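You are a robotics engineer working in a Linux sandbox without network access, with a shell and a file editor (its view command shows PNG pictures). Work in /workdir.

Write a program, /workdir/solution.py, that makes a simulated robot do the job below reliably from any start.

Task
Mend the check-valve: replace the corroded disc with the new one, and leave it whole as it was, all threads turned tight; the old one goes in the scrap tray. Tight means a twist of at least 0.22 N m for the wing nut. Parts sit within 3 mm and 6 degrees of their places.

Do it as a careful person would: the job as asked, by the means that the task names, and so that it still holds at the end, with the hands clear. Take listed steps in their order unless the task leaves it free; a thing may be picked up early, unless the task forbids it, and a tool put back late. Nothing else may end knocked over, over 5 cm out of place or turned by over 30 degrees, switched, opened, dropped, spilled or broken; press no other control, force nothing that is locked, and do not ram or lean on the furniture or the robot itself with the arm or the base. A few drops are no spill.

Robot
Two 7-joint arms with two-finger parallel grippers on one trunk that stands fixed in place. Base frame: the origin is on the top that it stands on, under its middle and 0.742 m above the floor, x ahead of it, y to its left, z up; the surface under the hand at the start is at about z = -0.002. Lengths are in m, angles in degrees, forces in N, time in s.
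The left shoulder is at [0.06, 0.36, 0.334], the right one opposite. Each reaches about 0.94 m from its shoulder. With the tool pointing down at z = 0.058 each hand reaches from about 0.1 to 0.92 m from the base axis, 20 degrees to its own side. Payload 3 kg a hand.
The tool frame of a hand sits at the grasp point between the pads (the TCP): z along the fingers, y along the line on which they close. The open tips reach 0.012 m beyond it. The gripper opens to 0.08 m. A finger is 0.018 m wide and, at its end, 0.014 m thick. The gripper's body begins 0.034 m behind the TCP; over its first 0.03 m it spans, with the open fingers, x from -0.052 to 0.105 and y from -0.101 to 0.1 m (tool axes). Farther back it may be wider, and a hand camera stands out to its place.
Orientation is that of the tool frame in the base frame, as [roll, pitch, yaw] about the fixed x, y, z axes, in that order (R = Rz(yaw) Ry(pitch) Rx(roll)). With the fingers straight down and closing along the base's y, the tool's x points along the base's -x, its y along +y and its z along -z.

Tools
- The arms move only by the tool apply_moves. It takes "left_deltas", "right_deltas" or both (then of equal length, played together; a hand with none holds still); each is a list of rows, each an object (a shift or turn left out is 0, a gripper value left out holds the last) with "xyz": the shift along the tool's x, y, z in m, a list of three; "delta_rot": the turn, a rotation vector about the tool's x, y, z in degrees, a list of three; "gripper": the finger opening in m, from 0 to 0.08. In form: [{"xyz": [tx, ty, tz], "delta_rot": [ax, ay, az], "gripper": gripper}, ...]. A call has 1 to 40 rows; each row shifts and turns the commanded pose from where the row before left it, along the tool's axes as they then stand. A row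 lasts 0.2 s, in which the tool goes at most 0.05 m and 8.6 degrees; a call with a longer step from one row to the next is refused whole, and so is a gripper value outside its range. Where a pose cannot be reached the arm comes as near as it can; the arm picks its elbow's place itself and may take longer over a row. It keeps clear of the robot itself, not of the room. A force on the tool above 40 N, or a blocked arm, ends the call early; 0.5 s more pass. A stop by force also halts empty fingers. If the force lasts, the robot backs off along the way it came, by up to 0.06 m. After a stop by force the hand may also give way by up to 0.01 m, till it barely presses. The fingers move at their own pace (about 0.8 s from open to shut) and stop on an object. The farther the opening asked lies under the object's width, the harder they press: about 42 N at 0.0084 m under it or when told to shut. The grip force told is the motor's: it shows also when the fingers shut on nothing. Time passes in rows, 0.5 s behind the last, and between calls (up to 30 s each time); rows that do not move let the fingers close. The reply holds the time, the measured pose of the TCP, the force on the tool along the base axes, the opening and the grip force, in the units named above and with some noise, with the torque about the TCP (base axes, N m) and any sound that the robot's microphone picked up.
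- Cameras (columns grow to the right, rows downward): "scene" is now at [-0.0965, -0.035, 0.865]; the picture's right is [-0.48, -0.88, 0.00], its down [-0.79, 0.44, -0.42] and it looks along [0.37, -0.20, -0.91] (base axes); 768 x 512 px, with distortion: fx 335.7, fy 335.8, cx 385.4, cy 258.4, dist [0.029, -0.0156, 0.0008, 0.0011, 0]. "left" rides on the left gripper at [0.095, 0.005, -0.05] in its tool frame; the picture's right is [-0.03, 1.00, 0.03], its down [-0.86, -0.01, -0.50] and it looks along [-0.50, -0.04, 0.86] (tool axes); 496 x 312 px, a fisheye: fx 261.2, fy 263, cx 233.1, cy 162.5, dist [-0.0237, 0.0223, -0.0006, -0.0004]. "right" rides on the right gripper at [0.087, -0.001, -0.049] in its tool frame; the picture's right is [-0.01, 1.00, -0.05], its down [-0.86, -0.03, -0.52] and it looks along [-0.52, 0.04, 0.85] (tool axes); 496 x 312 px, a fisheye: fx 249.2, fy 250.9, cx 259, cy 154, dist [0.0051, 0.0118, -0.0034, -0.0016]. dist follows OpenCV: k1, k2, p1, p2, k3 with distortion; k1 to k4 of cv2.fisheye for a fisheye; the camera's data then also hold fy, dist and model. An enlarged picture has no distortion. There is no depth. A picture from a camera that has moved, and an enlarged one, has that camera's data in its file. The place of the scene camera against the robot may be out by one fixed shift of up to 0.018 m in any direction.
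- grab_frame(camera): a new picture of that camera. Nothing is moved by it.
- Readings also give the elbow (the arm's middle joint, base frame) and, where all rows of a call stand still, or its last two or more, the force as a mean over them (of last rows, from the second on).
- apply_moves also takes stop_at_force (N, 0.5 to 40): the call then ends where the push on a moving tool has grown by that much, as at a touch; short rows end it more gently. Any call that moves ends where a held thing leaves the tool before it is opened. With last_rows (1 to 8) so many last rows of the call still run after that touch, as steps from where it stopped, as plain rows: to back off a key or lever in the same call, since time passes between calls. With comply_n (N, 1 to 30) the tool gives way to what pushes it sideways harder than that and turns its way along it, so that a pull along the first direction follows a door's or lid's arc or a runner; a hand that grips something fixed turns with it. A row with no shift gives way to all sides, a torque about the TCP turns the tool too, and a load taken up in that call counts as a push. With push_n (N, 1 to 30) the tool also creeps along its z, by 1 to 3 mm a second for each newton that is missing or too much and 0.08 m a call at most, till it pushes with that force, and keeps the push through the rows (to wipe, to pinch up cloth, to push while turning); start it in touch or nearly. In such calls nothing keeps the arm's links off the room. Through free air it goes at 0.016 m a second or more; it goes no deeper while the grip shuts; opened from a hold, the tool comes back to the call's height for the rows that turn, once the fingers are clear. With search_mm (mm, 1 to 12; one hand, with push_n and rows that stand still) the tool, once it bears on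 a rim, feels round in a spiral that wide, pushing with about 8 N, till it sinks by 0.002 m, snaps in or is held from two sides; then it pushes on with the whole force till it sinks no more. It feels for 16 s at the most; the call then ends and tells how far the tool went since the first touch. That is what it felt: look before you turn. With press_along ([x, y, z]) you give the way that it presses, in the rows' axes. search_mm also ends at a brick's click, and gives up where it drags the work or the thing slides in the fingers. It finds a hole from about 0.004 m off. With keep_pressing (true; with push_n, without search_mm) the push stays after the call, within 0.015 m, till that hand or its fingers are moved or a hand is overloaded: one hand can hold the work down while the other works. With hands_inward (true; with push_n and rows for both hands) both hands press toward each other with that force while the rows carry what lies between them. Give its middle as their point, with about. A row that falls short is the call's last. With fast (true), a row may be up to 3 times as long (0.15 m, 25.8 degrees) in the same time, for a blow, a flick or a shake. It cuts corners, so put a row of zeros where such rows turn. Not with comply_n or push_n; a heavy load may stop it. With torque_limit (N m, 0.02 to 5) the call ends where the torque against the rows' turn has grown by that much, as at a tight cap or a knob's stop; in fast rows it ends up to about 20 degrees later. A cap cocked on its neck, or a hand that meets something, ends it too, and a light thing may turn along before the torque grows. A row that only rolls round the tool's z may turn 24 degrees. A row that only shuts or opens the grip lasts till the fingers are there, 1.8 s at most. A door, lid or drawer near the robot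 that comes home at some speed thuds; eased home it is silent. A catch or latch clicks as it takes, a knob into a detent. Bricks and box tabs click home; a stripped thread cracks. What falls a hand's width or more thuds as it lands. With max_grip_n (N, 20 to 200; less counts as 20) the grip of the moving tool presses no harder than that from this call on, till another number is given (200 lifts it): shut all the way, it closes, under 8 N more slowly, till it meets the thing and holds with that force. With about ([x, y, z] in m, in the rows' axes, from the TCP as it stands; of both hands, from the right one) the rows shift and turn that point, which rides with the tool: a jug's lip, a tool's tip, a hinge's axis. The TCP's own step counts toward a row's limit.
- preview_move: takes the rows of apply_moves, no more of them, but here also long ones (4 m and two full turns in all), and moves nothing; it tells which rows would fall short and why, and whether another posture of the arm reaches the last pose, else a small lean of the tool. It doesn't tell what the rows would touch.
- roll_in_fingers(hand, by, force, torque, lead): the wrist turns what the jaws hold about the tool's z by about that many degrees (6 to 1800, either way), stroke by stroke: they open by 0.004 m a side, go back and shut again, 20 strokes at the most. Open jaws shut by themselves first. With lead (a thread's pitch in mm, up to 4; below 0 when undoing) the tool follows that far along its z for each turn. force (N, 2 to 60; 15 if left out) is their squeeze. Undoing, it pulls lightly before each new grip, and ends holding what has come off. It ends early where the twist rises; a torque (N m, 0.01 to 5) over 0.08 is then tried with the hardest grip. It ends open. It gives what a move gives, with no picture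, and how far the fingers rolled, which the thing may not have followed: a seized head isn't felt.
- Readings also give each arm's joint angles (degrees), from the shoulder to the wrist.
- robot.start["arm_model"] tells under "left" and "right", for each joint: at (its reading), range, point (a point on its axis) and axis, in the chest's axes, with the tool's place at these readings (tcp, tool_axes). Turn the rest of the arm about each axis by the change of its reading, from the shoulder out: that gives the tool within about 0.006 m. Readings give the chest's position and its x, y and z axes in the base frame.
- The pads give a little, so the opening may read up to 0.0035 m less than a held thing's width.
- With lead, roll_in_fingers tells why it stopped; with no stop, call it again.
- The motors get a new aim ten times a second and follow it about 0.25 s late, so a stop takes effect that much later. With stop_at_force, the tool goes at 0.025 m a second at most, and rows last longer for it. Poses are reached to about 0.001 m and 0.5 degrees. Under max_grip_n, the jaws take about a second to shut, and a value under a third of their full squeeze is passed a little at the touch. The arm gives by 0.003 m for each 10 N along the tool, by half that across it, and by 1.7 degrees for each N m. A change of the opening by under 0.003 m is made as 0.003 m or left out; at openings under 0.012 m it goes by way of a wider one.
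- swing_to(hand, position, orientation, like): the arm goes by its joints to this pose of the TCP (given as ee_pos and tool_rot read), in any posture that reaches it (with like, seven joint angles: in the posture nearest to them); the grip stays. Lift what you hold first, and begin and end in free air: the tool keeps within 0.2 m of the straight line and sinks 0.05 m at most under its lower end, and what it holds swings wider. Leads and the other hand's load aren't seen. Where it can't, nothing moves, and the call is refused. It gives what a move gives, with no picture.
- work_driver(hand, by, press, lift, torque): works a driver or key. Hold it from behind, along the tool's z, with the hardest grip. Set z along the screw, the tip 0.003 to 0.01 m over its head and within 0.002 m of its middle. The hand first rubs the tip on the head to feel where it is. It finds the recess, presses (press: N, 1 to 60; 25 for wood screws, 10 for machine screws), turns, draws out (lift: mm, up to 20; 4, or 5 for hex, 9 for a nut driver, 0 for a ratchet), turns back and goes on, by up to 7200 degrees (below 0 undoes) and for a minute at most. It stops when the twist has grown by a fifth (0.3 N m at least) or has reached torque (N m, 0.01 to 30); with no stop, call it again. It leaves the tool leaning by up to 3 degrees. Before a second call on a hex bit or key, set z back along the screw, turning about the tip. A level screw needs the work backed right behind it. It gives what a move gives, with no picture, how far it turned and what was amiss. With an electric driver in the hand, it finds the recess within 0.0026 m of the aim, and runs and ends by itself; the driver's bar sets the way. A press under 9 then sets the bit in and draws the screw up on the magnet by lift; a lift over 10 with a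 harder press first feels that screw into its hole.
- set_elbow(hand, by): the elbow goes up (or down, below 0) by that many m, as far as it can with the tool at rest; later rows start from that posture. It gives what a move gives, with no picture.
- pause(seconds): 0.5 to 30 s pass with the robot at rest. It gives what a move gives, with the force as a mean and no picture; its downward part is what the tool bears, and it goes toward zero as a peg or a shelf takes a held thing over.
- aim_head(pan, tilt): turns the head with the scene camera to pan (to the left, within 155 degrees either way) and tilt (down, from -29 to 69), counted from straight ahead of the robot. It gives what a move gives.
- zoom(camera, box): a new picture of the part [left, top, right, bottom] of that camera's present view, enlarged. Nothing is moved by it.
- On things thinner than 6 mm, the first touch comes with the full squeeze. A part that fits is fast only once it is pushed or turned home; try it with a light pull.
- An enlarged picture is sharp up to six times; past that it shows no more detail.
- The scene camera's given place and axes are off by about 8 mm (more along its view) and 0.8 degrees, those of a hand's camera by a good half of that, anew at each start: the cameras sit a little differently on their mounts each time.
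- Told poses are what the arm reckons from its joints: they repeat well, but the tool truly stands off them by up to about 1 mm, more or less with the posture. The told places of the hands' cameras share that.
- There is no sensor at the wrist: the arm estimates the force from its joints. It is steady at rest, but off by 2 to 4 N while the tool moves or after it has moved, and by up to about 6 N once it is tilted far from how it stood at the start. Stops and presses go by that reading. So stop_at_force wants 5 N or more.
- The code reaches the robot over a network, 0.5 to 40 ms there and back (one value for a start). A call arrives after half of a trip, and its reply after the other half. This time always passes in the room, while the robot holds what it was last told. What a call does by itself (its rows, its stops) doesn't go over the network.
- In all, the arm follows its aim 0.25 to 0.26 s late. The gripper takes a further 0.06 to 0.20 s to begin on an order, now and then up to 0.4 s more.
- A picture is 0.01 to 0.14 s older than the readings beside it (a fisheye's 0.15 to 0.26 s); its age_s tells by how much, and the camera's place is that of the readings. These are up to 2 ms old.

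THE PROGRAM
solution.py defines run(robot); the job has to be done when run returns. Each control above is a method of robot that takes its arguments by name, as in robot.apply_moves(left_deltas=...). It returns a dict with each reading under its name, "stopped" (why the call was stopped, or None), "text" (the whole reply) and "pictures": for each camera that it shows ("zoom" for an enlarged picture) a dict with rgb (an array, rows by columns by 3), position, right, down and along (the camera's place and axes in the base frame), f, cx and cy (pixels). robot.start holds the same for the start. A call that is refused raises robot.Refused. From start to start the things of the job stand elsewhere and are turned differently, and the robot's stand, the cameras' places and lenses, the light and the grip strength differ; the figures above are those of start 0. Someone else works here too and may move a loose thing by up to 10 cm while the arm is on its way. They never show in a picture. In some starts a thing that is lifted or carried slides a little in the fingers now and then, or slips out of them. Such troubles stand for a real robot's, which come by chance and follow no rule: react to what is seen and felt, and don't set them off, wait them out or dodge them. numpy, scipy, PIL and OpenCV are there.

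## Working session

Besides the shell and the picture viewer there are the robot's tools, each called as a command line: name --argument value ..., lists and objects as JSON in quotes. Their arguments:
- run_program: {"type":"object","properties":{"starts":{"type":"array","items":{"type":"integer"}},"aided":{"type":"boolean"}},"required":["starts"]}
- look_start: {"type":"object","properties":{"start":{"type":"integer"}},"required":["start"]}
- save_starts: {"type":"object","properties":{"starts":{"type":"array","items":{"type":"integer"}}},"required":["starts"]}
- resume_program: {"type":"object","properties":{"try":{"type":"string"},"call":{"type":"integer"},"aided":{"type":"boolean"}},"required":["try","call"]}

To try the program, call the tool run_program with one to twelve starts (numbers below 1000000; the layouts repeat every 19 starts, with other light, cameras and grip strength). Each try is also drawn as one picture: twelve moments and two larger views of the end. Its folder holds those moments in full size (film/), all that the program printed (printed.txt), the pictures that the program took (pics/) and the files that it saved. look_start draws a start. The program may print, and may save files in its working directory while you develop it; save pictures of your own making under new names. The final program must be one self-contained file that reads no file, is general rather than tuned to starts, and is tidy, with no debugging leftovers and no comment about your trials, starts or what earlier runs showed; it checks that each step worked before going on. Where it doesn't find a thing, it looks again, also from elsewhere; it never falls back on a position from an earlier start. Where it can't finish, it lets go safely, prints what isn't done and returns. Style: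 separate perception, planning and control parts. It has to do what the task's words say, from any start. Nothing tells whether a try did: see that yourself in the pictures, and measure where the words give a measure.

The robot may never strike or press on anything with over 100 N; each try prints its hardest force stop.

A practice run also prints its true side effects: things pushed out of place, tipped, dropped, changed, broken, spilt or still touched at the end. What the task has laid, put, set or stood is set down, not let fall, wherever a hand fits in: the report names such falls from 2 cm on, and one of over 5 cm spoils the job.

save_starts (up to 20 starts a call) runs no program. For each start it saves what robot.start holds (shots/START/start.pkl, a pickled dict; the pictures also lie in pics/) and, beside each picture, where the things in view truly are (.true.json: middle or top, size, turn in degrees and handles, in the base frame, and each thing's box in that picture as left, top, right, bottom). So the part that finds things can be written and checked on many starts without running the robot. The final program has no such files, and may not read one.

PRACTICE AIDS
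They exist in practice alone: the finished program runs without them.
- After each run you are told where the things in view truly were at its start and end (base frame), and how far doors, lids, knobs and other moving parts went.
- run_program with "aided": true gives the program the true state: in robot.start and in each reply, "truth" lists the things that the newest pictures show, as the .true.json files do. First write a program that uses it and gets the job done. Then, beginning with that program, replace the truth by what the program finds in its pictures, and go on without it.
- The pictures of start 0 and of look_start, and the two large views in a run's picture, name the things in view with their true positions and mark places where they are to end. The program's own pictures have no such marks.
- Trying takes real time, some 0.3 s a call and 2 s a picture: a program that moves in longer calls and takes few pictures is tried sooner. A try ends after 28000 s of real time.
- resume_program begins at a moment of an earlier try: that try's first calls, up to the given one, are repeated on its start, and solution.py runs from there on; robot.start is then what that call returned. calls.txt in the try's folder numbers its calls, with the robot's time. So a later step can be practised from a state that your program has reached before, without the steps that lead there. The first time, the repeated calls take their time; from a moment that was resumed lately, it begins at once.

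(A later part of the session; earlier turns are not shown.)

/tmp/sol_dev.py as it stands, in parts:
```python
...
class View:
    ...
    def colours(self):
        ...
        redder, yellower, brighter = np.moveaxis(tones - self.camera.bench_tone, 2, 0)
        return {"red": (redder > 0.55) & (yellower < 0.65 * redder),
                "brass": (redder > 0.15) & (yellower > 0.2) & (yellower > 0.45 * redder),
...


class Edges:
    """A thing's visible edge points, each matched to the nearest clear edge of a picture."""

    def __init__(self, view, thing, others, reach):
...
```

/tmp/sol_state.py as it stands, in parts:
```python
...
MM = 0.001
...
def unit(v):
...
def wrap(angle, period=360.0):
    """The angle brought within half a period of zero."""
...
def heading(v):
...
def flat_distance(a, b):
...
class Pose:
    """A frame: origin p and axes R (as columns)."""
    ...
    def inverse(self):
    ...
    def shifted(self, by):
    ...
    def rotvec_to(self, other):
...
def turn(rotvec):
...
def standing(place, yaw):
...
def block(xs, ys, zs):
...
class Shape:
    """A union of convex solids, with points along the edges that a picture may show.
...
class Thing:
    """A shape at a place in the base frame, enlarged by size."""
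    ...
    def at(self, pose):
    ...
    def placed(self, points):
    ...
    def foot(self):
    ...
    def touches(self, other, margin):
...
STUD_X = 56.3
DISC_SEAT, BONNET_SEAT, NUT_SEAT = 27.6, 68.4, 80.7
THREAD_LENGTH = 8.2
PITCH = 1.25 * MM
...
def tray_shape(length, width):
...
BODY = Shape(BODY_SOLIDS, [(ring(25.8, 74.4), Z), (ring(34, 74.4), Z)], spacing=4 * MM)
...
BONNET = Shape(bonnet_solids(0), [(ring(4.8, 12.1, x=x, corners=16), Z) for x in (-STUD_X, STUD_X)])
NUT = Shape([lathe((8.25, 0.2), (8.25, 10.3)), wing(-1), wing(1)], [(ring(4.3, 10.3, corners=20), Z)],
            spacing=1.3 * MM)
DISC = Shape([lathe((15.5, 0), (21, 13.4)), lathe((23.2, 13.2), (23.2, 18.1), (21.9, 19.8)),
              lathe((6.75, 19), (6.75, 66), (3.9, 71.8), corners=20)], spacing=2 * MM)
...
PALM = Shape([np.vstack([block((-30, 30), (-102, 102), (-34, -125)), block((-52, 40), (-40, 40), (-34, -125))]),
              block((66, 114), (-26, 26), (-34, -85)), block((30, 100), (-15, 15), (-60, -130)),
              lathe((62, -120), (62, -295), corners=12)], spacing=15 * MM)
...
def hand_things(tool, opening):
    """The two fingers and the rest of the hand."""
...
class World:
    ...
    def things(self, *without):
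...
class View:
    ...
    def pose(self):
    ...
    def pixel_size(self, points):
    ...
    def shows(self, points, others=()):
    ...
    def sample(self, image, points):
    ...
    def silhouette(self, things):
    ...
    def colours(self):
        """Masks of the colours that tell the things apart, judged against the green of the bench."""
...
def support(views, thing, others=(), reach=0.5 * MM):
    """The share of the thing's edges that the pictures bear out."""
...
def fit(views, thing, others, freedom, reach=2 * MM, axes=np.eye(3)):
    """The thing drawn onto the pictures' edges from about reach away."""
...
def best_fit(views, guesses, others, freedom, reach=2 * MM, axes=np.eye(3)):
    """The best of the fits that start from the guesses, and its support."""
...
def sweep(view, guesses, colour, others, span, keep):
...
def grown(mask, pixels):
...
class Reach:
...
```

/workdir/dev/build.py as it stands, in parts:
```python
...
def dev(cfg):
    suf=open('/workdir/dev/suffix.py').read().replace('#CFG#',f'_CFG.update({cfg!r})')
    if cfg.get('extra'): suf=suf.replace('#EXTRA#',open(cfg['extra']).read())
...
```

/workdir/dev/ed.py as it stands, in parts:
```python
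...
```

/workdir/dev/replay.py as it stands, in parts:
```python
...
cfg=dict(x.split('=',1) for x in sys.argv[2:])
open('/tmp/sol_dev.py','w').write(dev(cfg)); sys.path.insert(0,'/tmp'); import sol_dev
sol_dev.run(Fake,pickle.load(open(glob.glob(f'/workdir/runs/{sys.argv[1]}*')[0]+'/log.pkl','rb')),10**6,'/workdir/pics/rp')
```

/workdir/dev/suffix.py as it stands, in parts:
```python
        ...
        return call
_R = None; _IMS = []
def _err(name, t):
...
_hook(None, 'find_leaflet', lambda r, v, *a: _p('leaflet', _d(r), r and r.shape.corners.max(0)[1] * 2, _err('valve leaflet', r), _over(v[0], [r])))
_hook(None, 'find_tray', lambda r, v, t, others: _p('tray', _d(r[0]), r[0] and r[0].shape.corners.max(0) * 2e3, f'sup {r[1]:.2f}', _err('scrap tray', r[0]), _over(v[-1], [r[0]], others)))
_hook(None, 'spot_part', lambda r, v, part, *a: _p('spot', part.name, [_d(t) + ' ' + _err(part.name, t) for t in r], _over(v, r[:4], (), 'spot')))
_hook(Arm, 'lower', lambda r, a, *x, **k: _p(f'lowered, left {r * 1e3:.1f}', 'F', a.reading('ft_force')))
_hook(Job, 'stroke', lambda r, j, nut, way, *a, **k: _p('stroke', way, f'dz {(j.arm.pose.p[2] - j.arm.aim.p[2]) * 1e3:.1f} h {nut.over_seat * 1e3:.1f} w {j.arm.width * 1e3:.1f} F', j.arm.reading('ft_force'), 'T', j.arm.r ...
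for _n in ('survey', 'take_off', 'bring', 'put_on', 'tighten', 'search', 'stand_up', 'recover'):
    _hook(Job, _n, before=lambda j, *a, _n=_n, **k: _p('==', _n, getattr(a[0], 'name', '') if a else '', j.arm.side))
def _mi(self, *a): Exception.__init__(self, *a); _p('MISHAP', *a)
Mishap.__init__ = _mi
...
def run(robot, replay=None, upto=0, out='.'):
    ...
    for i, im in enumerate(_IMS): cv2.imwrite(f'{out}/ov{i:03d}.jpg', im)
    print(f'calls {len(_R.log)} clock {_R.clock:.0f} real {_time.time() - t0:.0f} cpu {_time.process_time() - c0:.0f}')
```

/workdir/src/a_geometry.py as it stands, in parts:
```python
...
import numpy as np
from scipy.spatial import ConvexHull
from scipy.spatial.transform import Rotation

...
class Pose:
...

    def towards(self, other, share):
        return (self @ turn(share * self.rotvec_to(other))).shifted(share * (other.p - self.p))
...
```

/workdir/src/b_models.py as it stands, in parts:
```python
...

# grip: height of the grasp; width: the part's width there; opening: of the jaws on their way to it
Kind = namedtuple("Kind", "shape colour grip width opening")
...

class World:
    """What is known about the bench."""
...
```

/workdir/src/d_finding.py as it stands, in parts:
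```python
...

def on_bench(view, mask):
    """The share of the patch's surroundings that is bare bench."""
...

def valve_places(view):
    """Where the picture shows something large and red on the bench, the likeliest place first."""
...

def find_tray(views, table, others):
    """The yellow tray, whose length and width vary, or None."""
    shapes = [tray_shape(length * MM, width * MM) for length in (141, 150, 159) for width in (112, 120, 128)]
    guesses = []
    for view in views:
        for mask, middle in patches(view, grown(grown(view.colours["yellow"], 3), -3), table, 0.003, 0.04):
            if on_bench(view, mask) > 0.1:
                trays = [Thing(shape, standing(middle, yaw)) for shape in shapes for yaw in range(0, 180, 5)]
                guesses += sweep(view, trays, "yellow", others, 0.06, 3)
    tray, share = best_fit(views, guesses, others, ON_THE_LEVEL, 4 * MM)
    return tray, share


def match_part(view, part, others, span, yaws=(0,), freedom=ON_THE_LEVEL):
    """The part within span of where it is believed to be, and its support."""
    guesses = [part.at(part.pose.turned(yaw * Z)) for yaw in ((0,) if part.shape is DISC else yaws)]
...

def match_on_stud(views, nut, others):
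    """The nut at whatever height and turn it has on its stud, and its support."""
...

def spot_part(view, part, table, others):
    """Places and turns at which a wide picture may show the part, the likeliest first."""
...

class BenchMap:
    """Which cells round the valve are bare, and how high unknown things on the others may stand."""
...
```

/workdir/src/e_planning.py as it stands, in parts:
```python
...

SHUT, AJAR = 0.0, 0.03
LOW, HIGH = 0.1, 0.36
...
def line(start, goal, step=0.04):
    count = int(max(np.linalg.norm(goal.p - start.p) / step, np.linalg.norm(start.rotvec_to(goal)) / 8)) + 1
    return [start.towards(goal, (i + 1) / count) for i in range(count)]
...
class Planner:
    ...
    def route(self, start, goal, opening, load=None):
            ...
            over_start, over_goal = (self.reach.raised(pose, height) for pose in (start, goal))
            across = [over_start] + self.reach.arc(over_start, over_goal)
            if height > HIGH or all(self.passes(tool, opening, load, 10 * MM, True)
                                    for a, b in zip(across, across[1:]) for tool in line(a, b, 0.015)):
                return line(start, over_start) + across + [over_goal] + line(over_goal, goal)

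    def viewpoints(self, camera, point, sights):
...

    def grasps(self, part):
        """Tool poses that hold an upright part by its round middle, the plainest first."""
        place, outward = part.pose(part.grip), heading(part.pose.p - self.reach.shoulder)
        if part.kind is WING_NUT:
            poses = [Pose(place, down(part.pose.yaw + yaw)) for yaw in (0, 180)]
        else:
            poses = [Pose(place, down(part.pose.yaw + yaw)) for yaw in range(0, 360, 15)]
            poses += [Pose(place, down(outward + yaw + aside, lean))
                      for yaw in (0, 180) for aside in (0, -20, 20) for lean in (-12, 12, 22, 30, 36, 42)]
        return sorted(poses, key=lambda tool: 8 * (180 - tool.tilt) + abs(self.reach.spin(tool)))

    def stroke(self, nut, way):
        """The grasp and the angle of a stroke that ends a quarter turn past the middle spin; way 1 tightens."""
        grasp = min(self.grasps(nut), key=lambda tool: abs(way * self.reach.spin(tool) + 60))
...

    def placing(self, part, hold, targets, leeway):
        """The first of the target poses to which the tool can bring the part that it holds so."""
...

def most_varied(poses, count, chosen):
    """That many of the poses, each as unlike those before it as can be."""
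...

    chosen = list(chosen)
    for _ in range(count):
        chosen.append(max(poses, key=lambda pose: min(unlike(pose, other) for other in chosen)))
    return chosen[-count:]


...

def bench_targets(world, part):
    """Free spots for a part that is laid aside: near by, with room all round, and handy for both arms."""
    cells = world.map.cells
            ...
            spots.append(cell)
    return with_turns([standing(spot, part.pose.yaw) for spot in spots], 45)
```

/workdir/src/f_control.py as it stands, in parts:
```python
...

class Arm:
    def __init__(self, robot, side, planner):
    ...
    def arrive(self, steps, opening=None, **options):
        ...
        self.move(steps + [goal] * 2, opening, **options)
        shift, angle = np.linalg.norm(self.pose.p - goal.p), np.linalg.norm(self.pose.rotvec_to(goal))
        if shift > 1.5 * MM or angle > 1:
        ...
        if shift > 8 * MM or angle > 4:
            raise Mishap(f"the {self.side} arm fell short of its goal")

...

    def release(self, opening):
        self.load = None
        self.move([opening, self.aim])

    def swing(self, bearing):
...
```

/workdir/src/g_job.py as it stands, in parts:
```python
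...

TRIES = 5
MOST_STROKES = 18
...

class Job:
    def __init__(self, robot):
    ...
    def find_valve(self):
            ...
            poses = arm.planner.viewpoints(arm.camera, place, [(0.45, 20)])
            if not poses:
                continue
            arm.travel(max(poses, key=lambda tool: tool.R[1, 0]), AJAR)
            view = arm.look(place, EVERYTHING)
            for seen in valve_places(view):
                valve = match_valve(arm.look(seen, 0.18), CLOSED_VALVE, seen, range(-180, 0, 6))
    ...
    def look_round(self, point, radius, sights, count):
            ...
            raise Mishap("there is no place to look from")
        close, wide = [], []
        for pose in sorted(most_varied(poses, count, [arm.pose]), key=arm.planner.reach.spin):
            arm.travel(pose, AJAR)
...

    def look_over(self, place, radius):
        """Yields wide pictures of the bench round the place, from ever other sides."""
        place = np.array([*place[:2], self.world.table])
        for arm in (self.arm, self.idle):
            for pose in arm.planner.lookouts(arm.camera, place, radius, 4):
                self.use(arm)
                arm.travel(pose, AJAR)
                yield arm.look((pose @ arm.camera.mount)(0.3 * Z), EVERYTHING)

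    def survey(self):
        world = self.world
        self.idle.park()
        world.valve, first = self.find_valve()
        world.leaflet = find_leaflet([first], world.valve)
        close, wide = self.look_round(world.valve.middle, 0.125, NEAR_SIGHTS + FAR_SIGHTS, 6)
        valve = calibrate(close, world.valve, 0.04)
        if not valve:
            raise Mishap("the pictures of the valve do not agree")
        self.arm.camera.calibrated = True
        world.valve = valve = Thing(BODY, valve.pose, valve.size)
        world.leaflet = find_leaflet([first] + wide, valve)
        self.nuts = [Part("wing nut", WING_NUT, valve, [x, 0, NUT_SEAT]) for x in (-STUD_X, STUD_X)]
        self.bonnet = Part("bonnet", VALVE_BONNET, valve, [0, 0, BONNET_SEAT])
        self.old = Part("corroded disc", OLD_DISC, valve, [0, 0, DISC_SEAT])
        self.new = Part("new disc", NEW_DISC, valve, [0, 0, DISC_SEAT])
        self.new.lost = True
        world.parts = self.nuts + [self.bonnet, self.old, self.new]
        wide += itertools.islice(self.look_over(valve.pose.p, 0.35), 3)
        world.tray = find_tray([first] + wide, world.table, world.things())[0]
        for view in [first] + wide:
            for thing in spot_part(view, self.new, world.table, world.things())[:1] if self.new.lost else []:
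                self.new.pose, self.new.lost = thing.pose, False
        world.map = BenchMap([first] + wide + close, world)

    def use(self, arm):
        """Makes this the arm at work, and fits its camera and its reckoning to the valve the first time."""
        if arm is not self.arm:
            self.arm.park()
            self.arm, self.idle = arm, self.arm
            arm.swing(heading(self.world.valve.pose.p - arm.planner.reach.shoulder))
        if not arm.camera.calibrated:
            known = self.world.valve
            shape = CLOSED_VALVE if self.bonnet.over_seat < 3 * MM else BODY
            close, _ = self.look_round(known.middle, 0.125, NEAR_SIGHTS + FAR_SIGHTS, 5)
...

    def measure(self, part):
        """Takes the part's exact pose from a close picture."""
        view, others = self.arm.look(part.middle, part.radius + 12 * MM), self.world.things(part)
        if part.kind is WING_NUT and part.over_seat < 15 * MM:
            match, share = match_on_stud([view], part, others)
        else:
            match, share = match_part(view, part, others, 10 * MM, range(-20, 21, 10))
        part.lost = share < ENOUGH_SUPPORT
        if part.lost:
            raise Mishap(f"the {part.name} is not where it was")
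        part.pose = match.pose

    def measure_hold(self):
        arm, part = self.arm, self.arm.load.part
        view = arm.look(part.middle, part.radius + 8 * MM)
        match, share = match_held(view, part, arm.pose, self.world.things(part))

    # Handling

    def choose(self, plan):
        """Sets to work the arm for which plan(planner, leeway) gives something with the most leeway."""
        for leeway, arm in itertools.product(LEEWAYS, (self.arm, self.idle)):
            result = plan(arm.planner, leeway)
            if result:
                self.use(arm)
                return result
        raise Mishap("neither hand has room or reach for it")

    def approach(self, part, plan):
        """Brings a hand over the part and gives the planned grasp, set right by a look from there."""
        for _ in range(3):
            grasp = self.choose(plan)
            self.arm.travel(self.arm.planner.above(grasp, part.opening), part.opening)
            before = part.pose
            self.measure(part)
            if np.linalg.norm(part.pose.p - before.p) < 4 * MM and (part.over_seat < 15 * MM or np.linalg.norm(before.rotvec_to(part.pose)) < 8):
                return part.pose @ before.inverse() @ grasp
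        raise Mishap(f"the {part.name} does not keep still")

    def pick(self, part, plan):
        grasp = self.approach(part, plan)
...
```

View /workdir/pics/v.png

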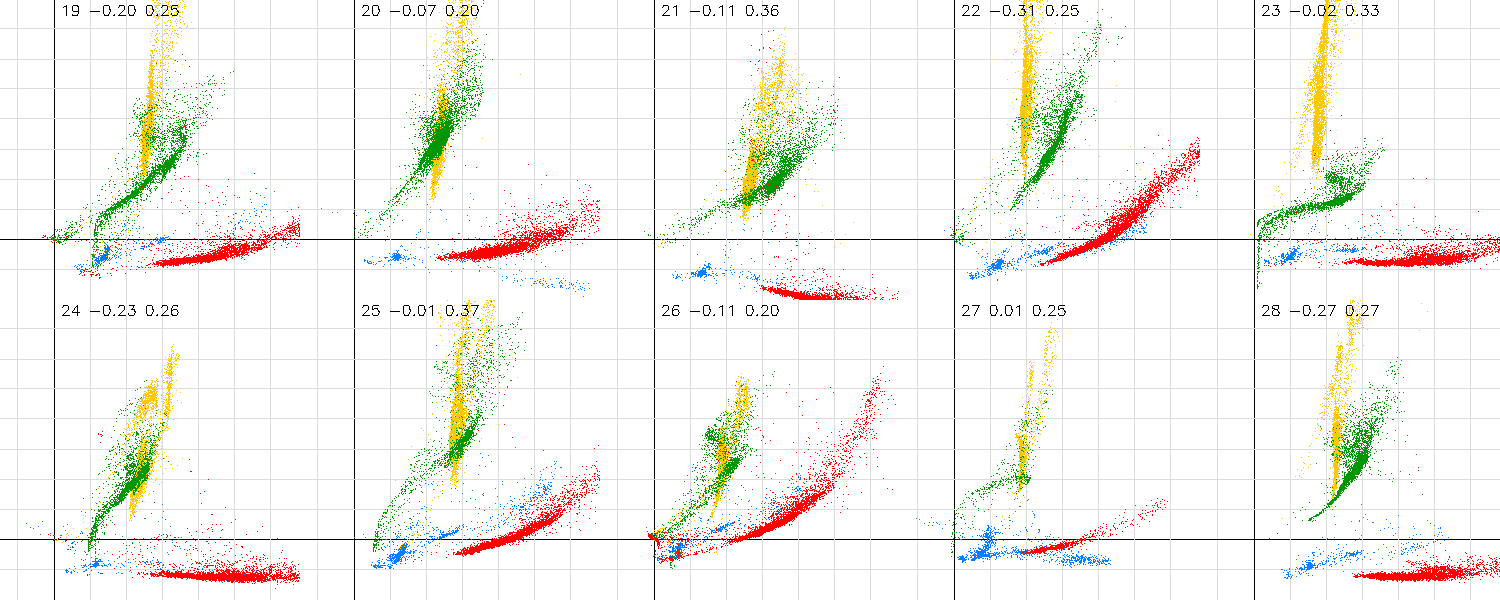

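```bash
cd /workdir/dev && python3 - <<'E'
from ed import *
between('c','        return {"red": (redder > 0.55)','\n\nclass Edges','''        below_orange = yellower < 0.85 * redder - 0.3
        return {"red": below_orange & (redder > 0.4),
                "brass": ~below_orange & (redder > 0) & (yellower > 0.1) & (redder + yellower > 0.35),
                "yellow": ~below_orange & (redder > 0.2) & (yellower > 0.45),
                "green": redder < -0.1,
                "white": (redder - yellower > 0.12) & (redder < 0.45) & (brighter > 0.1),
                "bench": (np.abs(redder) < 0.12) & (np.abs(redder - yellower) < 0.16) & (np.abs(brighter) < 0.9)}
''')
between('d','def find_tray(','def match_part(','''def find_tray(views, table, others):
    """The yellow tray, whose length and width vary, or None."""
    shapes = [tray_shape(length * MM, width * MM) for length in (141, 150, 159) for width in (112, 120, 128)]
    for colour, view in itertools.product(("yellow", "brass"), views):
        for mask, middle in patches(view, grown(grown(view.colours[colour], 3), -3), table, 0.003, 0.04):
            if on_bench(view, mask) > 0.1:
                trays = [Thing(shape, standing(middle, yaw)) for shape in shapes for yaw in range(0, 180, 5)]
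                tray, share = best_fit(views, sweep(view, trays, "brass", others, 0.06, 6), others, ON_THE_LEVEL, 4 * MM)
                print('    tray cand', tray and tray.pose.p.round(3).tolist(), round(share, 2), tray and round(coloured(view, tray, "brass", others), 2))
                if share > 0.3 and coloured(view, tray, "brass", others) > 0.6:
                    return tray
    return None


''')
sub('d','def valve_places(view):','''def coloured(view, thing, colour, others):
    """The share of the thing's outline that is filled with the colour, where nothing stands before it."""
    nearer = [t for t in others if 0.02 < view.pixel_size(t.middle) * view.f < view.pixel_size(thing.middle) * view.f]
    shown = view.silhouette([thing]) & ~view.silhouette(nearer + view.fingers)
    return np.count_nonzero(view.colours[colour] & shown) / max(np.count_nonzero(shown), 1)


def valve_places(view):''')
sub('g','world.table, world.things())[0]','world.table, world.things())')
sub('g','for seen in valve_places(view):','for seen in valve_places(view) + [place]:')
between('/workdir/dev/suffix.py',"_hook(None, 'find_tray'","_hook(None, 'spot_part'","""_hook(None, 'find_tray', lambda r, v, t, others: _p('tray', _d(r), r and r.shape.corners.max(0) * 2e3, _err('scrap tray', r), _over(v[-1], [r], others)))\n""")
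sub('/workdir/dev/suffix.py',"for t in r], _over(v, r[:4]","for t in r[:2]], _over(v, r[:4]")
sub('e','''            across = [over_start] + self.reach.arc(over_start, over_goal)
''','''            across = [over_start, *map(self.off_stands, self.reach.arc(over_start, over_goal)[:-1]), over_goal]
''')
sub('e','''                return line(start, over_start) + across + [over_goal] + line(over_goal, goal)
''','''                corners = [start, over_start, *across, over_goal, goal]
                return [tool for a, b in zip(corners, corners[1:]) for tool in line(a, b, 0.045)]

    def off_stands(self, tool):
        """The pose moved aside from the robot's own parts as far as the hand needs."""
        for stand in self.world.stands:
            while stand not in self.own and Thing(PALM, tool).touches(stand, 15 * MM):
                tool = tool.shifted(5 * MM * unit((tool.p - stand.pose.p) * [1, 1, 0]))
        return tool
''')
sub('e',"np.linalg.norm(start.rotvec_to(goal)) / 8)) + 1","np.linalg.norm(start.rotvec_to(goal)) / 8.4)) + 1")
E
cd .. ; for s in 19 20 21 22 23 24 25 26; do python3 dev/replay.py 018_start$s stop=survey loose=1 | grep -E "tray|leaflet|spot|Error" | cut -c1-170 & done; wait; nproc
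```

```text
[5] 10s leaflet [ 507.3 -237.4   -6.4] yaw 6.0 0.47 err [12.7 -9.  -0.4] yaw -89.0 tilt 0.0/0 #0
[20] 36s leaflet [ 497.2 -225.8   -2.7] yaw 5.0 0.46 err [2.8 0.9 3.3] yaw -90.0 tilt 0.0/0 #7
    tray cand [0.261, -0.445, -0.003] 0.47 0.98
[26] 53s tray [ 260.7 -445.1   -2.7] yaw 135.7 [150. 112.  60.]  #8
[26] 53s spot new disc ['[270.2 -71.7  -2.7] yaw -1.9 err [ 0.2  1.3 -0.4] yaw -2.9 tilt 0.0/0', '[681.9  76.5  -2.7] yaw 1.1 err [411.9 149.5  -0.4] yaw 0.1 tilt 0.0/0']
[5] 10s leaflet [ 524.2 -205.4  -11.5] yaw -8.0 0.54 err [15.2 44.7  1.5] yaw 88.0 tilt 0.0/0 #0
[20] 37s leaflet [ 522.3 -239.2    0.2] yaw -8.0 0.45999999999999996 err [13.3 10.9 13.2] yaw 88.0 tilt 0.0/0 #7
    tray cand [0.357, -0.436, 0.0] 0.48 0.97
[26] 52s tray [ 356.9 -436.5    0.2] yaw 49.1 [141. 120.  60.] err [2.9 1.5 0.2] yaw -89.9 tilt 0.0/0 #8
[26] 52s spot new disc ['[ 184.3 -197.7    0.2] yaw 4.3 err [0.3 1.3 0.3] yaw -56.7 tilt 0.0/0', '[ 238.3 -700.8    0.2] yaw 2.3 err [  54.3 -501.8    0.3] yaw -58.7 tilt
[5] 11s leaflet [ 513.4 -321.9  -19.6] yaw -6.0 0.46 err [-0.2 -6.3 -8.6] yaw 89.0 tilt 0.0/0 #0
[20] 35s leaflet [ 515.8 -324.    -7.8] yaw -5.0 0.46 err [ 2.4 -6.7  3.2] yaw -90.0 tilt 0.0/0 #7
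    tray cand [0.384, -0.573, -0.008] 0.54 0.98
[26] 48s tray [ 383.6 -572.9   -7.8] yaw 173.1 [150. 128.  60.] err [-0.4 -2.9 -0.8] yaw -89.9 tilt 0.0/0 #8
[26] 48s spot new disc ['[ 349.9 -176.7   -7.8] yaw 3.0 err [-1.1 -1.7  0.3] yaw -63.0 tilt 0.0/0', '[ 387.9 -874.5   -7.8] yaw -2.3 err [  36.9 -699.5    0.3] yaw -68.3 
[5] 11s leaflet [ 460.2 -273.   -16.5] yaw -1.0 0.58 err [ 18.2 -24.8   7.5] yaw 88.0 tilt 0.0/0 #0
[21] 38s leaflet [ 451.7 -235.3   -8.5] yaw -1.0 0.43 err [ 9.6 12.9 15.5] yaw 88.0 tilt 0.0/0 #7
    tray cand [0.274, -0.417, -0.008] 0.45 0.98
[27] 51s tray [ 274.1 -417.    -8.5] yaw 173.7 [150. 112.  60.] err [0.1 0.  0.5] yaw 89.7 tilt 0.0/0 #8
[27] 51s spot new disc ['[ 388.  -113.3   -8.5] yaw -2.3 err [1.  0.7 0.4] yaw -1.3 tilt 0.0/0', '[ 420.7 -690.4   -8.5] yaw 2.6 err [  33.7 -576.4    0.4] yaw 3.6 tilt 0
2Traceback (most recent call last):
  File "/workdir/dev/replay.py", line 6, in <module>
    os.makedirs('/workdir/pics/rp',exist_ok=True); [os.remove(f) for f in glob.glob('/workdir/pics/rp/*')]
                                                    ~~~~~~~~~^^^
FileNotFoundError: [Errno 2] No such file or directory: '/workdir/pics/rp/ov001.jpg'
Traceback (most recent call last):
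Traceback (most recent call last):
  File "/workdir/dev/replay.py", line 6, in <module>
    os.makedirs('/workdir/pics/rp',exist_ok=True); [os.remove(f) for f in glob.glob('/workdir/pics/rp/*')]
                                                    ~~~~~~~~~^^^
FileNotFoundError: [Errno 2] No such file or directory: '/workdir/pics/rp/ov010.jpg'
  File "/workdir/dev/replay.py", line 6, in <module>
    os.makedirs('/workdir/pics/rp',exist_ok=True); [os.remove(f) for f in glob.glob('/workdir/pics/rp/*')]
                                                    ~~~~~~~~~^^^
FileNotFoundError: [Errno 2] No such file or directory: '/workdir/pics/rp/ov009.jpg'
Traceback (most recent call last):
  File "/workdir/dev/replay.py", line 6, in <module>
    os.makedirs('/workdir/pics/rp',exist_ok=True); [os.remove(f) for f in glob.glob('/workdir/pics/rp/*')]
                                                    ~~~~~~~~~^^^
FileNotFoundError: [Errno 2] No such file or directory: '/workdir/pics/rp/ov012.jpg'
```

```bash
cd /workdir/dev && python3 - <<'E'
from ed import *
sub('a','from scipy.spatial import ConvexHull\n','from scipy import ndimage\nfrom scipy.spatial import ConvexHull\n')
between('b','# grip: height of the grasp','class World:','''# grip: height of the grasp; width: the part's width there; low_grip: height of a grasp from the side
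Kind = namedtuple("Kind", "shape colour grip width low_grip")
WING_NUT = Kind(NUT, "brass", 14.0, 16.5, 15.0)
VALVE_BONNET = Kind(BONNET, "red", 32.0, 29.0, 34.0)
NEW_DISC = Kind(DISC, "brass", 65.0, 13.5, 40.0)
OLD_DISC = NEW_DISC._replace(colour="green")


class Part(Thing):
    """A loose part of the valve; seat is its pose in the whole valve, and lost tells that pose is outdated."""

    def __init__(self, name, kind, valve, seat):
        self.name, self.kind, self.lost = name, kind, False
        self.seat = valve.pose @ Pose(np.array(seat) * MM * valve.size)
        self.grip, self.low_grip = (height * MM * valve.size * Z for height in (kind.grip, kind.low_grip))
        self.width = kind.width * MM * valve.size
        self.opening = self.width + 16 * MM
        super().__init__(kind.shape, self.seat, valve.size)

    @property
    def upright(self):
        return self.pose.tilt < 6

    @property
    def over_seat(self):
        """The height over its seat, or infinity where it is not in line with it."""
        in_line = self.upright and not self.lost and flat_distance(self.pose.p, self.seat.p) < 3 * MM
        return self.pose.p[2] - self.seat.p[2] if in_line else np.inf

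    @property
    def seated(self):
        return self.over_seat < 2.5 * MM

    @property
    def on_stud(self):
        return self.kind is WING_NUT and self.over_seat < 15 * MM


''')
sub('d',"""                print('    tray cand', tray and tray.pose.p.round(3).tolist(), round(share, 2), tray and round(coloured(view, tray, "brass", others), 2))\n""",'')
sub('d','''                tray, share = best_fit(views, sweep(view, trays, "brass", others, 0.06, 6), others, ON_THE_LEVEL, 4 * MM)
''','''                trays = sweep(view, trays, "brass", others, 0.06, 6)
                tray, share = best_fit(views, trays, others, ON_THE_LEVEL, 4 * MM)
''')
between('d','def match_part(','def match_on_stud(','''def match_part(view, part, others, span):
    """The part, resting as it is believed to, within span of where it is believed to be, and its support."""
    yaws = [0] if part.shape is DISC and part.upright else range(-20, 21, 10)
    guesses = sweep(view, [part.at(part.pose.turned(yaw * Z)) for yaw in yaws], part.kind.colour, others, span, 2)
    return best_fit([view], [part] + guesses, others, ON_THE_LEVEL)


''')
between('d','def spot_part(','class BenchMap:','''def match_anyhow(views, part, place, others):
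    """The part at any tilt and turn with its bulk near the place, and its support."""
    turns = [turn(bearing * Z) @ turn(tilt * Y) @ turn(spin * Z) for tilt in range(0, 181, 18)
             for bearing in np.arange(0, 360, 360 / int(1 + 20 * np.sin(np.radians(tilt))))
             for spin in ([0] if part.shape is DISC else np.arange(0, 180, 22.5))]
    bulk = part.shape.points.mean(0) * part.size
    tumbled = [part.at(pose.shifted(place - pose(bulk))) for pose in turns]
    guesses = []
    for view in views:
        for guess in sweep(view, tumbled, part.kind.colour, others, 0.6 * part.radius, 6):
            ray = unit(guess.middle - view.pose.p) * part.radius
            along = [guess.at(guess.pose.shifted(share * ray)) for share in np.linspace(-0.7, 0.7, 15)]
            guesses.append(max(along, key=lambda thing: support(views, thing, others, 0.07 * part.radius)))
    guesses = [fit(views, guess, others, ANY_WAY, 0.12 * part.radius) for guess in guesses]
    return best_fit(views, guesses + [part.at(part.seat)], others, ANY_WAY)


def sightings(views, part, table, others):
    """Places at which wide pictures agree on something unknown of the part's colour, the nearest first."""
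    step, colour = 4 * MM, part.kind.colour
    offsets = np.arange(-0.35, 0.35, step)
    grid = np.stack(np.meshgrid(offsets, offsets, np.arange(step, 0.13, step)), -1) + [*part.pose.p[:2], table]
    solid = sum(view.sample(view.colours[colour], grid.reshape(-1, 3)).astype(int) for view in views) >= 2
    points = grid.reshape(-1, 3)[solid]
    votes = np.zeros(len(points))
    for view in views:
        alike = [thing for thing in others if thing.radius > 0.2 or coloured(view, thing, colour, []) > 0.3]
        telling = view.shows(points, others) & ~view.sample(grown(view.silhouette(alike), 3) | view.finger_mask, points)
        votes += telling * np.where(view.sample(grown(view.colours[colour], 2), points), 1, -len(views))
    solid[solid] = votes >= 2
    labels, count = ndimage.label(ndimage.binary_dilation(solid.reshape(grid.shape[:3])))
    lumps = [grid[labels == i + 1] for i in range(count)]
    places = [lump.mean(0) for lump in lumps if 0.1 < len(lump) * (step / part.radius) ** 3 < 12]
    return sorted(places, key=lambda place: flat_distance(place, part.pose.p))


''')
between('e','    def grasps(self, part):','    def stroke(self','''    def grasps(self, part):
        """Tool poses that hold an upright part by its round middle, the plainest first."""
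        place, outward = part.pose(part.grip), heading(part.pose.p - self.reach.shoulder)
        if part.kind is WING_NUT:
            poses = [Pose(place, down(part.pose.yaw + yaw)) for yaw in (0, 180)]
        else:
            poses = [Pose(place, down(part.pose.yaw + yaw)) for yaw in range(0, 360, 15)]
            poses += [Pose(place, down(outward + yaw + aside, lean))
                      for yaw in (0, 180) for aside in (0, -20, 20) for lean in (-12, 12, 22, 30, 36, 42)]
        poses.sort(key=lambda tool: 8 * (180 - tool.tilt) + abs(self.reach.spin(tool)))
        return poses if part.upright else []

''')
between('e','    def placing(self','def most_varied','''    def placing(self, part, hold, opening, targets, leeway):
        """The first of the target poses to which the tool can bring the part that it holds so."""
        for target in targets:
            if self.allows(target @ hold.inverse(), opening, leeway, without=[part]):
                return target
        return None

    def transfer(self, part, grasps, opening, targets, leeway):
        """The first of the grasps with which the part can be both taken and brought to one of the targets."""
        for tool in grasps:
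            if (self.allows(tool, opening, leeway, without=[part])
                    and not any(thing.touches(part, 0) for thing in hand_things(tool, opening))
                    and self.placing(part, tool.inverse() @ part.pose, opening, targets, leeway)):
                return tool
        return None


def makeshift_grasps(part):
    """Tool poses for a part that has fallen over or is hemmed in; the first ones serve best to stand it up."""
    if part.pose.tilt < 30:
        return [Pose(part.pose(part.grip), down(part.pose.yaw + yaw, lean))
                for lean in (0, -12, 22, 42) for yaw in sorted(range(0, 360, 15), key=lambda yaw: abs(wrap(yaw, 90)))]
    top = heading(part.pose.R[:, 2])
    return [Pose(part.pose(part.low_grip) + rise * MM * Z, down(top + yaw, lean))
            for yaw in (0, 180, -20, 20, 160, 200) for lean in (-20, -14, -8, 0, 20, 40) for rise in range(9)]


''')
sub('e','def bench_targets(world, part):','def free_spots(world, part):')
sub('e','''    return with_turns([standing(spot, part.pose.yaw) for spot in spots], 45)
''','''    return spots


def bench_targets(world, part):
    """Poses on free spots: upright, or else with less tilt than now, from which the part falls onto its foot."""
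    spots, tilt = free_spots(world, part), part.pose.tilt
    axis, targets = unit(np.cross(Z, part.pose.R[:, 2])), []
    for rest in [rest for rest in (0, 10, 18, 24, 30, 36, 45) if rest < tilt] + [tilt]:
        pose = Pose(R=part.pose.R).turned((rest - tilt) * axis)
        targets += [pose.shifted(spot - part.at(pose).foot * Z) for spot in spots]
    return with_turns(targets, 45)
''')
sub('e','"""Free spots for a part','"""Spots for a part')
sub('e','SHUT, AJAR = 0.0, 0.03','SHUT, AJAR, WIDE = 0.0, 0.03, 0.05')
sub('f','''    def release(self, opening):
        self.load = None
        self.move([opening, self.aim])
''','''    def release(self):
        """Opens the fingers and takes them out of the way."""
        self.load = None
        if self.reading("grip_force") > 5:
            self.play([np.clip(self.width + 16 * MM, AJAR, 0.08), self.aim])
        self.rise()
''')
between('g','TRIES = 5','class Job:','''TRIES = 8
MOST_STROKES = 18
ON, OFF = 1, -1
BRISK, STEADY, SLOW = 23, 12, 7
TIGHT = 0.6
EVERYTHING = 1.0


''')
between('g','    def look_over(self','    def use(self','''    def look_over(self, place, radius):
        """Yields sets of wide pictures of the bench round the place, from ever other sides and farther out."""
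        place = np.array([*place[:2], self.world.table])
        for arm, reach in ((self.arm, radius), (self.arm, 0.4), (self.idle, 0.3)):
            views = []
            for pose in sorted(arm.planner.lookouts(arm.camera, place, reach, 3), key=arm.planner.reach.spin):
                self.use(arm)
                arm.travel(pose, AJAR)
                views.append(arm.look((pose @ arm.camera.mount)(Z), EVERYTHING))
            if len(views) > 1:
                yield views

    def survey(self):
        """Finds the valve, the leaflet behind it, the tray, the new disc and the free parts of the bench."""
        world = self.world
        self.idle.park()
        world.valve, first = self.find_valve()
        world.leaflet = find_leaflet([first], world.valve)
        close, wide = self.look_round(world.valve.middle, 0.125, NEAR_SIGHTS + FAR_SIGHTS, 6)
        valve = calibrate(close, world.valve, 0.04)
        if not valve:
            raise Mishap("the pictures of the valve do not agree")
        self.arm.camera.calibrated = True
        world.valve = valve = Thing(BODY, valve.pose, valve.size)
        wide.append(first)
        world.leaflet = find_leaflet(wide, valve)
        self.nuts = [Part("wing nut", WING_NUT, valve, [x, 0, NUT_SEAT]) for x in (-STUD_X, STUD_X)]
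        self.bonnet = Part("bonnet", VALVE_BONNET, valve, [0, 0, BONNET_SEAT])
        self.old = Part("corroded disc", OLD_DISC, valve, [0, 0, DISC_SEAT])
        self.new = Part("new disc", NEW_DISC, valve, [0, 0, DISC_SEAT])
        self.new.lost = True
        world.parts = self.nuts + [self.bonnet, self.old, self.new]
        for views in self.look_over(valve.pose.p, 0.3):
            world.tray = world.tray or find_tray(views + wide, world.table, world.things())
            if world.tray and self.spot(self.new, views + wide):
                world.map = BenchMap(views + wide + close, world)
                return
            wide = views
        raise Mishap("the scrap tray or the new disc is not to be seen")

    def spot(self, part, views):
        """Looks closely wherever the wide pictures may show the part; tells whether it was found."""
        others = self.world.things(part)
        for place in sightings(views, part, self.world.table, others)[:3]:
            close, _ = self.look_round(place, 1.7 * part.radius, NEAR_SIGHTS + FAR_SIGHTS, 3)
            match, share = match_anyhow(close, part, place, others) if close else (None, 0)
            if share > ENOUGH_SUPPORT:
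                part.pose, part.lost = match.pose, False
                if part.upright:
                    part.pose = standing(part.pose.p, part.pose.yaw)
                return True
        return False

    def search(self, part):
        if part.lost and not any(self.spot(part, views) for views in self.look_over(part.pose.p, 0.15)):
            raise Mishap(f"the {part.name} is not to be seen")

''')
sub('g','''        if not poses:
            raise Mishap("there is no place to look from")
        close, wide = [], []
''','''        close, wide = [], []
''')
sub('e','''    chosen = list(chosen)
    for _ in range(count):
        chosen.append(max(poses, key=lambda pose: min(unlike(pose, other) for other in chosen)))
    return chosen[-count:]
''','''    chosen = [present]
    for _ in range(min(count, len(poses))):
        chosen.append(max(poses, key=lambda pose: min(unlike(pose, other) for other in chosen)))
    return chosen[1:]
''')
sub('e','def most_varied(poses, count, chosen):','def most_varied(poses, count, present):')
sub('g','most_varied(poses, count, [arm.pose])','most_varied(poses, count, arm.pose)')
sub('g','self.bonnet.over_seat < 3 * MM','self.bonnet.seated')
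between('g','    def measure(self, part):',None,'''    def measure(self, part):
        """Takes the part's exact pose from a close picture, and gives that picture."""
        view, others = self.arm.look(part.middle, part.radius + 15 * MM), self.world.things(part)
        match, share = match_on_stud([view], part, others) if part.on_stud else match_part(view, part, others, 20 * MM)
        part.lost = share < ENOUGH_SUPPORT * (0.7 if part.seated else 1)
        if part.lost:
            raise Mishap(f"the {part.name} is not where it was")
        part.pose = match.pose
        return view

    def measure_hold(self):
        """Sees how the load sits in the fingers; tells whether it has shifted there."""
        arm, part = self.arm, self.arm.load.part
        view = arm.look(part.middle, part.radius + 10 * MM)
        match, share = match_held(view, part, arm.pose, self.world.things(part))
        if share < 1.2 * ENOUGH_SUPPORT:
            return False
        shift = np.abs(match.placed(part.shape.corners) - part.placed(part.shape.corners)).max()
        arm.load, part.pose = Load(part, arm.pose.inverse() @ match.pose), match.pose
        return shift > 1.5 * MM

    # Handling

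    def choose(self, plan):
        """Sets to work the arm for which plan(planner, leeway) gives a grasp with the most leeway."""
        for leeway, arm in itertools.product(LEEWAYS, (self.arm, self.idle)):
            grasp = plan(arm.planner, leeway)
            if grasp:
                self.use(arm)
                return grasp
        raise NoGrasp("neither hand has room or reach for it")

    def approach(self, part, plan, opening):
        """Brings a hand over the part and gives the planned grasp, set right by a look from there."""
        for _ in range(TRIES):
            grasp, before = self.choose(plan), part.pose
            self.arm.travel(self.arm.planner.above(grasp, opening), opening)
            self.measure(part)
            if part.on_stud or part.pose.near(before, 4 * MM, 8):
                return part.pose @ before.inverse() @ grasp
        raise Mishap(f"the {part.name} does not keep still")

    def pick(self, part, targets, makeshift=False):
        """Takes the part up with a grasp that will also do for one of targets(world, part)."""
        def plan(planner, leeway):
            grasps = makeshift_grasps(part) if makeshift else planner.grasps(part)
            return planner.transfer(part, grasps, opening, targets(self.world, part), leeway)

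        opening = WIDE if makeshift and part.kind is WING_NUT else part.opening
        grasp = self.approach(part, plan, opening)
        arm = self.arm
        over = grasp.shifted((arm.aim.p[2] - grasp.p[2]) * Z)
        arm.move(line(arm.aim, over) + line(over, grasp, 5 * MM) + [grasp], stop_at_force=10)
        arm.move([SHUT, grasp])
        if arm.width < 3 * MM or not makeshift and abs(arm.width - part.width) > 4 * MM:
            raise Mishap(f"the fingers missed the {part.name}")
        self.take_up(part)

    def take_up(self, part):
        arm = self.arm
        hold = arm.pose.inverse() @ part.pose
        arm.load = Load(part, hold.shifted(-hold(part.grip) * Y))
        arm.rise()
        self.measure_hold()

    def fetch(self, part, targets):
        """Finds and picks the part; one that lies awkwardly is first stood on a free spot."""
        self.search(part)
        try:
            self.pick(part, targets)
        except NoGrasp:
            self.pick(part, bench_targets, makeshift=True)
            self.lay_aside()
            self.pick(part, targets)

    def set_down(self, targets, slack):
        """Carries the load to the first target that will do and lowers it until it touches within slack of it."""
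        arm, part = self.arm, self.arm.load.part
        for _ in range(TRIES):
            plans = (arm.planner.placing(part, arm.load.hold, arm.width + 16 * MM, targets, leeway)
                     for leeway in LEEWAYS)
            target = next(filter(None, plans), None)
            if not target:
                raise Mishap(f"there is no room to set the {part.name} down")
            arm.travel(arm.planner.above(target @ arm.load.hold.inverse(), arm.width, arm.load))
            if not self.measure_hold():
                break
        early = arm.lower(target @ arm.load.hold.inverse(), 2 * slack)
        if early > slack:
            raise Mishap(f"the {part.name} met something {early / MM:.0f} mm early")
        return target

    def let_go(self, target):
        """Leaves the load at the target, sees that it stands there, and gives the picture."""
        part = self.arm.load.part
        part.pose = standing(target.p * [1, 1, 0] + part.at(target).foot * Z, target.yaw)
        self.arm.release()
        return self.measure(part)

    def lay_aside(self):
        self.let_go(self.set_down(bench_targets(self.world, self.arm.load.part), 12 * MM))

    def free_hand(self):
        if self.arm.load:
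            self.arm.rise()
            self.measure_hold()
            self.lay_aside()
        else:
            self.arm.release()

    # Turning nuts

    def approach_stud(self, nut, way):
        self.approach(nut, lambda planner, leeway: planner.can_turn(nut, leeway) and planner.stroke(nut, way)[0],
                      nut.opening)

    def stroke(self, nut, way, pace, **options):
        """Takes a new grip on a nut on its stud and turns it. Gives why it was stopped, or None."""
        arm = self.arm
        grasp, angle = arm.planner.stroke(nut, way)
        over = grasp.shifted(25 * MM * Z)
        back = arm.planner.reach.spin(grasp) - arm.planner.reach.spin(arm.aim)
        raised = over @ turn(-back * Z)
        arm.move([nut.opening] + line(arm.aim, raised) + [raised] + roll(raised, back) + [over]
                 + line(over, grasp, 13 * MM) + [grasp, SHUT])
        if abs(arm.width - nut.width) > 4 * MM:
            raise Mishap("the fingers missed a wing nut")
        return self.twist(nut, grasp.shifted(-way * MM * Z), angle, pace, **options)

    def twist(self, nut, start, angle, pace, **options):
        """Turns the nut that the fingers hold; undoing, it ends with a tug, which lifts a nut that has come off."""
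        arm = self.arm
        hold, level, height = arm.pose.inverse() @ nut.pose, arm.pose.p[2], nut.over_seat
        tug = [(start @ turn(angle * Z)).shifted(3.5 * MM * Z)] if angle < 0 else []
        stopped = arm.play([start] + roll(start, angle, pace) + tug, **options)
        turned = arm.planner.reach.spin(arm.pose) - arm.planner.reach.spin(start)
        if arm.pose.p[2] > level + 2.2 * MM:
            nut.pose = arm.pose @ hold
            self.take_up(nut)
        else:
            nut.pose = standing(nut.seat.p + max(height - turned / 360 * PITCH, 0) * Z, nut.pose.yaw - turned)
        return stopped

    def unscrew(self, nut):
        """Ends with the nut in the hand. Breaking it loose turns it in the fingers, so it is looked at again."""
        self.approach_stud(nut, OFF)
        for count in range(MOST_STROKES):
            stopped = self.stroke(nut, OFF, BRISK if count else STEADY)
            if self.arm.load:
                return
            if stopped or count == 0:
                self.arm.release()
                self.approach_stud(nut, OFF)
        raise Mishap("a wing nut does not come off")

    def start_thread(self, nut):
        self.fetch(nut, seat_targets)
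        arm = self.arm
        spin = arm.planner.reach.spin
        targets = [seat.shifted(THREAD_LENGTH * MM * nut.size * Z) for seat in seat_targets(self.world, nut)]
        self.set_down(sorted(targets, key=lambda target: spin(target @ arm.load.hold.inverse())), 2.5 * MM)
        if not nut.on_stud or nut.over_seat < THREAD_LENGTH * MM / 2:
            raise Mishap("a wing nut missed its stud")
        arm.load = None
        if arm.pose.tilt > 177 and flat_distance(arm.pose.p, nut.seat.p) < 1.5 * MM:
            self.twist(nut, arm.pose.shifted(-1.5 * MM * Z), 90 - spin(arm.pose), STEADY, torque_limit=TIGHT)
        arm.release()

    # The steps

    def take_off(self, nut):
        self.search(nut)
        if nut.on_stud:
            self.unscrew(nut)
            self.lay_aside()
        self.put_aside(nut)

    def put_aside(self, part):
        self.search(part)
        if not part.upright or part.touches(self.world.valve, 0.02):
            self.fetch(part, bench_targets)
            self.lay_aside()

    def scrap(self, disc):
        world = self.world
        if not disc.seated:
            trays = (find_tray(views, world.table, world.things(world.tray))
                     for views in self.look_over(world.tray.pose.p, 0.2))
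            world.tray = next(filter(None, trays), world.tray)
        self.fetch(disc, tray_targets)
        view = self.let_go(self.set_down(tray_targets(world, disc), 8 * MM))
        if surrounded(view, view.silhouette([disc]), "brass") < 0.5:
            raise Mishap("the corroded disc is not in the tray")

    def put_in(self, part):
        self.fetch(part, seat_targets)
        self.let_go(self.set_down(seat_targets(self.world, part), 2.5 * MM))
        if not part.seated:
            raise Mishap(f"the {part.name} does not sit in its place")

    def screw_on(self, nut):
        """Starts the nut on its stud and runs it down until it is nearly home."""
        self.search(nut)
        if not nut.on_stud:
            self.start_thread(nut)
        self.approach_stud(nut, ON)
        while nut.over_seat > 1.5 * PITCH and not self.stroke(nut, ON, BRISK, torque_limit=TIGHT):
            pass
        self.arm.release()
        self.measure(nut)
        if nut.over_seat > THREAD_LENGTH * MM / 2:
            self.take_off(nut)
            raise Mishap("a wing nut does not run down its thread")

    def tighten(self, nut):
        self.search(nut)
        self.approach_stud(nut, ON)
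        stopped = next(filter(None, (self.stroke(nut, ON, SLOW, torque_limit=TIGHT) for _ in range(8))), "")
        self.arm.release()
        self.measure(nut)
        if "torque" not in stopped or not nut.seated:
            raise Mishap("a wing nut does not get tight")

    def steps(self):
        return [("find the things", self.survey),
                ("take the first nut off", lambda: self.take_off(self.nuts[0])),
                ("take the second nut off", lambda: self.take_off(self.nuts[1])),
                ("lift the bonnet off", lambda: self.put_aside(self.bonnet)),
                ("put the corroded disc in the scrap tray", lambda: self.scrap(self.old)),
                ("put the new disc in", lambda: self.put_in(self.new)),
                ("put the bonnet on", lambda: self.put_in(self.bonnet)),
                ("screw the first nut on", lambda: self.screw_on(self.nuts[0])),
                ("screw the second nut on", lambda: self.screw_on(self.nuts[1])),
                ("tighten both nuts in turn", lambda: [self.tighten(nut) for nut in self.nuts[::-1] * 2])]

    def attempt(self, step):
        """Runs the step until it works, freeing the hand before each new try. Gives what went wrong, or None."""
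        trouble = None
        for _ in range(TRIES):
            try:
                if trouble:
                    self.free_hand()
                step()
                return None
            except (Mishap, self.robot.Refused) as error:
                trouble = error
        return trouble

    def withdraw(self):
        self.free_hand()
        self.arm.park()


def run(robot):
    job = Job(robot)
    steps = job.steps()
    for index, (_, step) in enumerate(steps):
        trouble = job.attempt(step)
        if trouble:
            print(f"Stopped because {trouble}. Not done: {'; '.join(what for what, _ in steps[index:])}.")
            break
    else:
        print("The valve has its new disc and is closed tight; the corroded disc is in the scrap tray.")
    if job.attempt(job.withdraw):
        print("Not done: moving the hand clear.")
''')
sub('f','''class Arm:''','''class NoGrasp(Mishap):
    """No hand can take the part as it lies."""


class Arm:''')
sub('a','''    def towards(self, other, share):''','''    def near(self, other, distance, angle):
        return np.linalg.norm(self.p - other.p) < distance and np.linalg.norm(self.rotvec_to(other)) < angle

    def towards(self, other, share):''')
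between('f','        shift, angle = np.linalg.norm(self.pose.p - goal.p)','            raise Mishap(f"the {self.side} arm fell','''        if not self.pose.near(goal, 1.5 * MM, 1):
            self.aim = self.pose
        if not self.pose.near(goal, 8 * MM, 4):
''')
between('d','def on_bench(view, mask):','def coloured(','''def surrounded(view, mask, colour):
    """The share of the patch's surroundings that has the colour."""
    around = grown(mask, 14) & ~grown(mask, 5)
    return np.count_nonzero(view.colours[colour] & around) / max(np.count_nonzero(around), 1)


''')
sub('d','on_bench(view, mask)','surrounded(view, mask, "bench")',2)
S='/workdir/dev/suffix.py'
between(S,"_hook(None, 'spot_part'","_hook(Arm, 'lower'","""_hook(None, 'sightings', lambda r, vs, part, *a: _p('sightings', part.name, [x * 1e3 for x in r[:4]], [_over(v, [Thing(Shape([block(*[(-3, 3)] * 3)]), Pose(x)) for x in r[:4]], (), 'sight') for v in vs[:3]]))
_hook(None, 'match_anyhow', lambda r, vs, part, place, others: _p('anyhow', part.name, _d(r[0]), f'sup {r[1]:.2f}', _err(part.name, r[0]), [_over(v, [r[0]], others, f'any {r[1]:.2f}') for v in vs]))
""")
sub(S,"('survey', 'take_off', 'bring', 'put_on', 'tighten', 'search', 'stand_up', 'recover')","('survey', 'take_off', 'put_aside', 'scrap', 'put_in', 'screw_on', 'tighten', 'free_hand')")
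sub(S,"_hook(Job, 'stroke', lambda r, j, nut, way, *a, **k: _p('stroke', way,","_hook(Job, 'twist', lambda r, j, nut, st, ang, *a, **k: _p('twist', round(ang), round(j.arm.planner.reach.spin(j.arm.pose) - j.arm.planner.reach.spin(st)),")
sub(S," 'elbow', j.arm.reading('elbow')[2],","")
E
cd .. && python3 dev/build.py
```

```text
1563 lines
```

```bash
cd /workdir/dev && python3 - <<'E'
from ed import *
sub('f','self.play([np.clip(self.width + 16','self.move([np.clip(self.width + 16')
sub('g','        if arm.pose.p[2] > level + 2.2 * MM:','        if tug and not stopped and arm.pose.p[2] > level + 2.2 * MM:')
sub('/workdir/dev/replay.py',"open('/tmp/sol_dev.py','w').write(dev(cfg)); sys.path.insert(0,'/tmp'); import sol_dev","import tempfile; D=tempfile.mkdtemp(); open(D+'/sol_dev.py','w').write(dev(cfg)); sys.path.insert(0,D); import sol_dev")
sub('/workdir/dev/replay.py',"[os.remove(f) for f in glob.glob('/workdir/pics/rp/*')]","os.system('rm -f /workdir/pics/rp/*')")
sub('/workdir/dev/suffix.py',"    print(f'calls {len(_R.log)} clock","    print('-\\n' * 45 + '\\n'.join(_MIS[:12]))\n    print(f'calls {len(_R.log)} clock")
sub('/workdir/dev/suffix.py',"_p('MISHAP', *a)","_p('MISHAP', *a); _MIS.append(f'[{len(_R.log) - 1}] {a[0]}'[:110])")
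sub('/workdir/dev/suffix.py',"_R = None; _IMS = []","_R = None; _IMS = []; _MIS = []")
E
cd .. && python3 dev/build.py
```

```text
1563 lines
```

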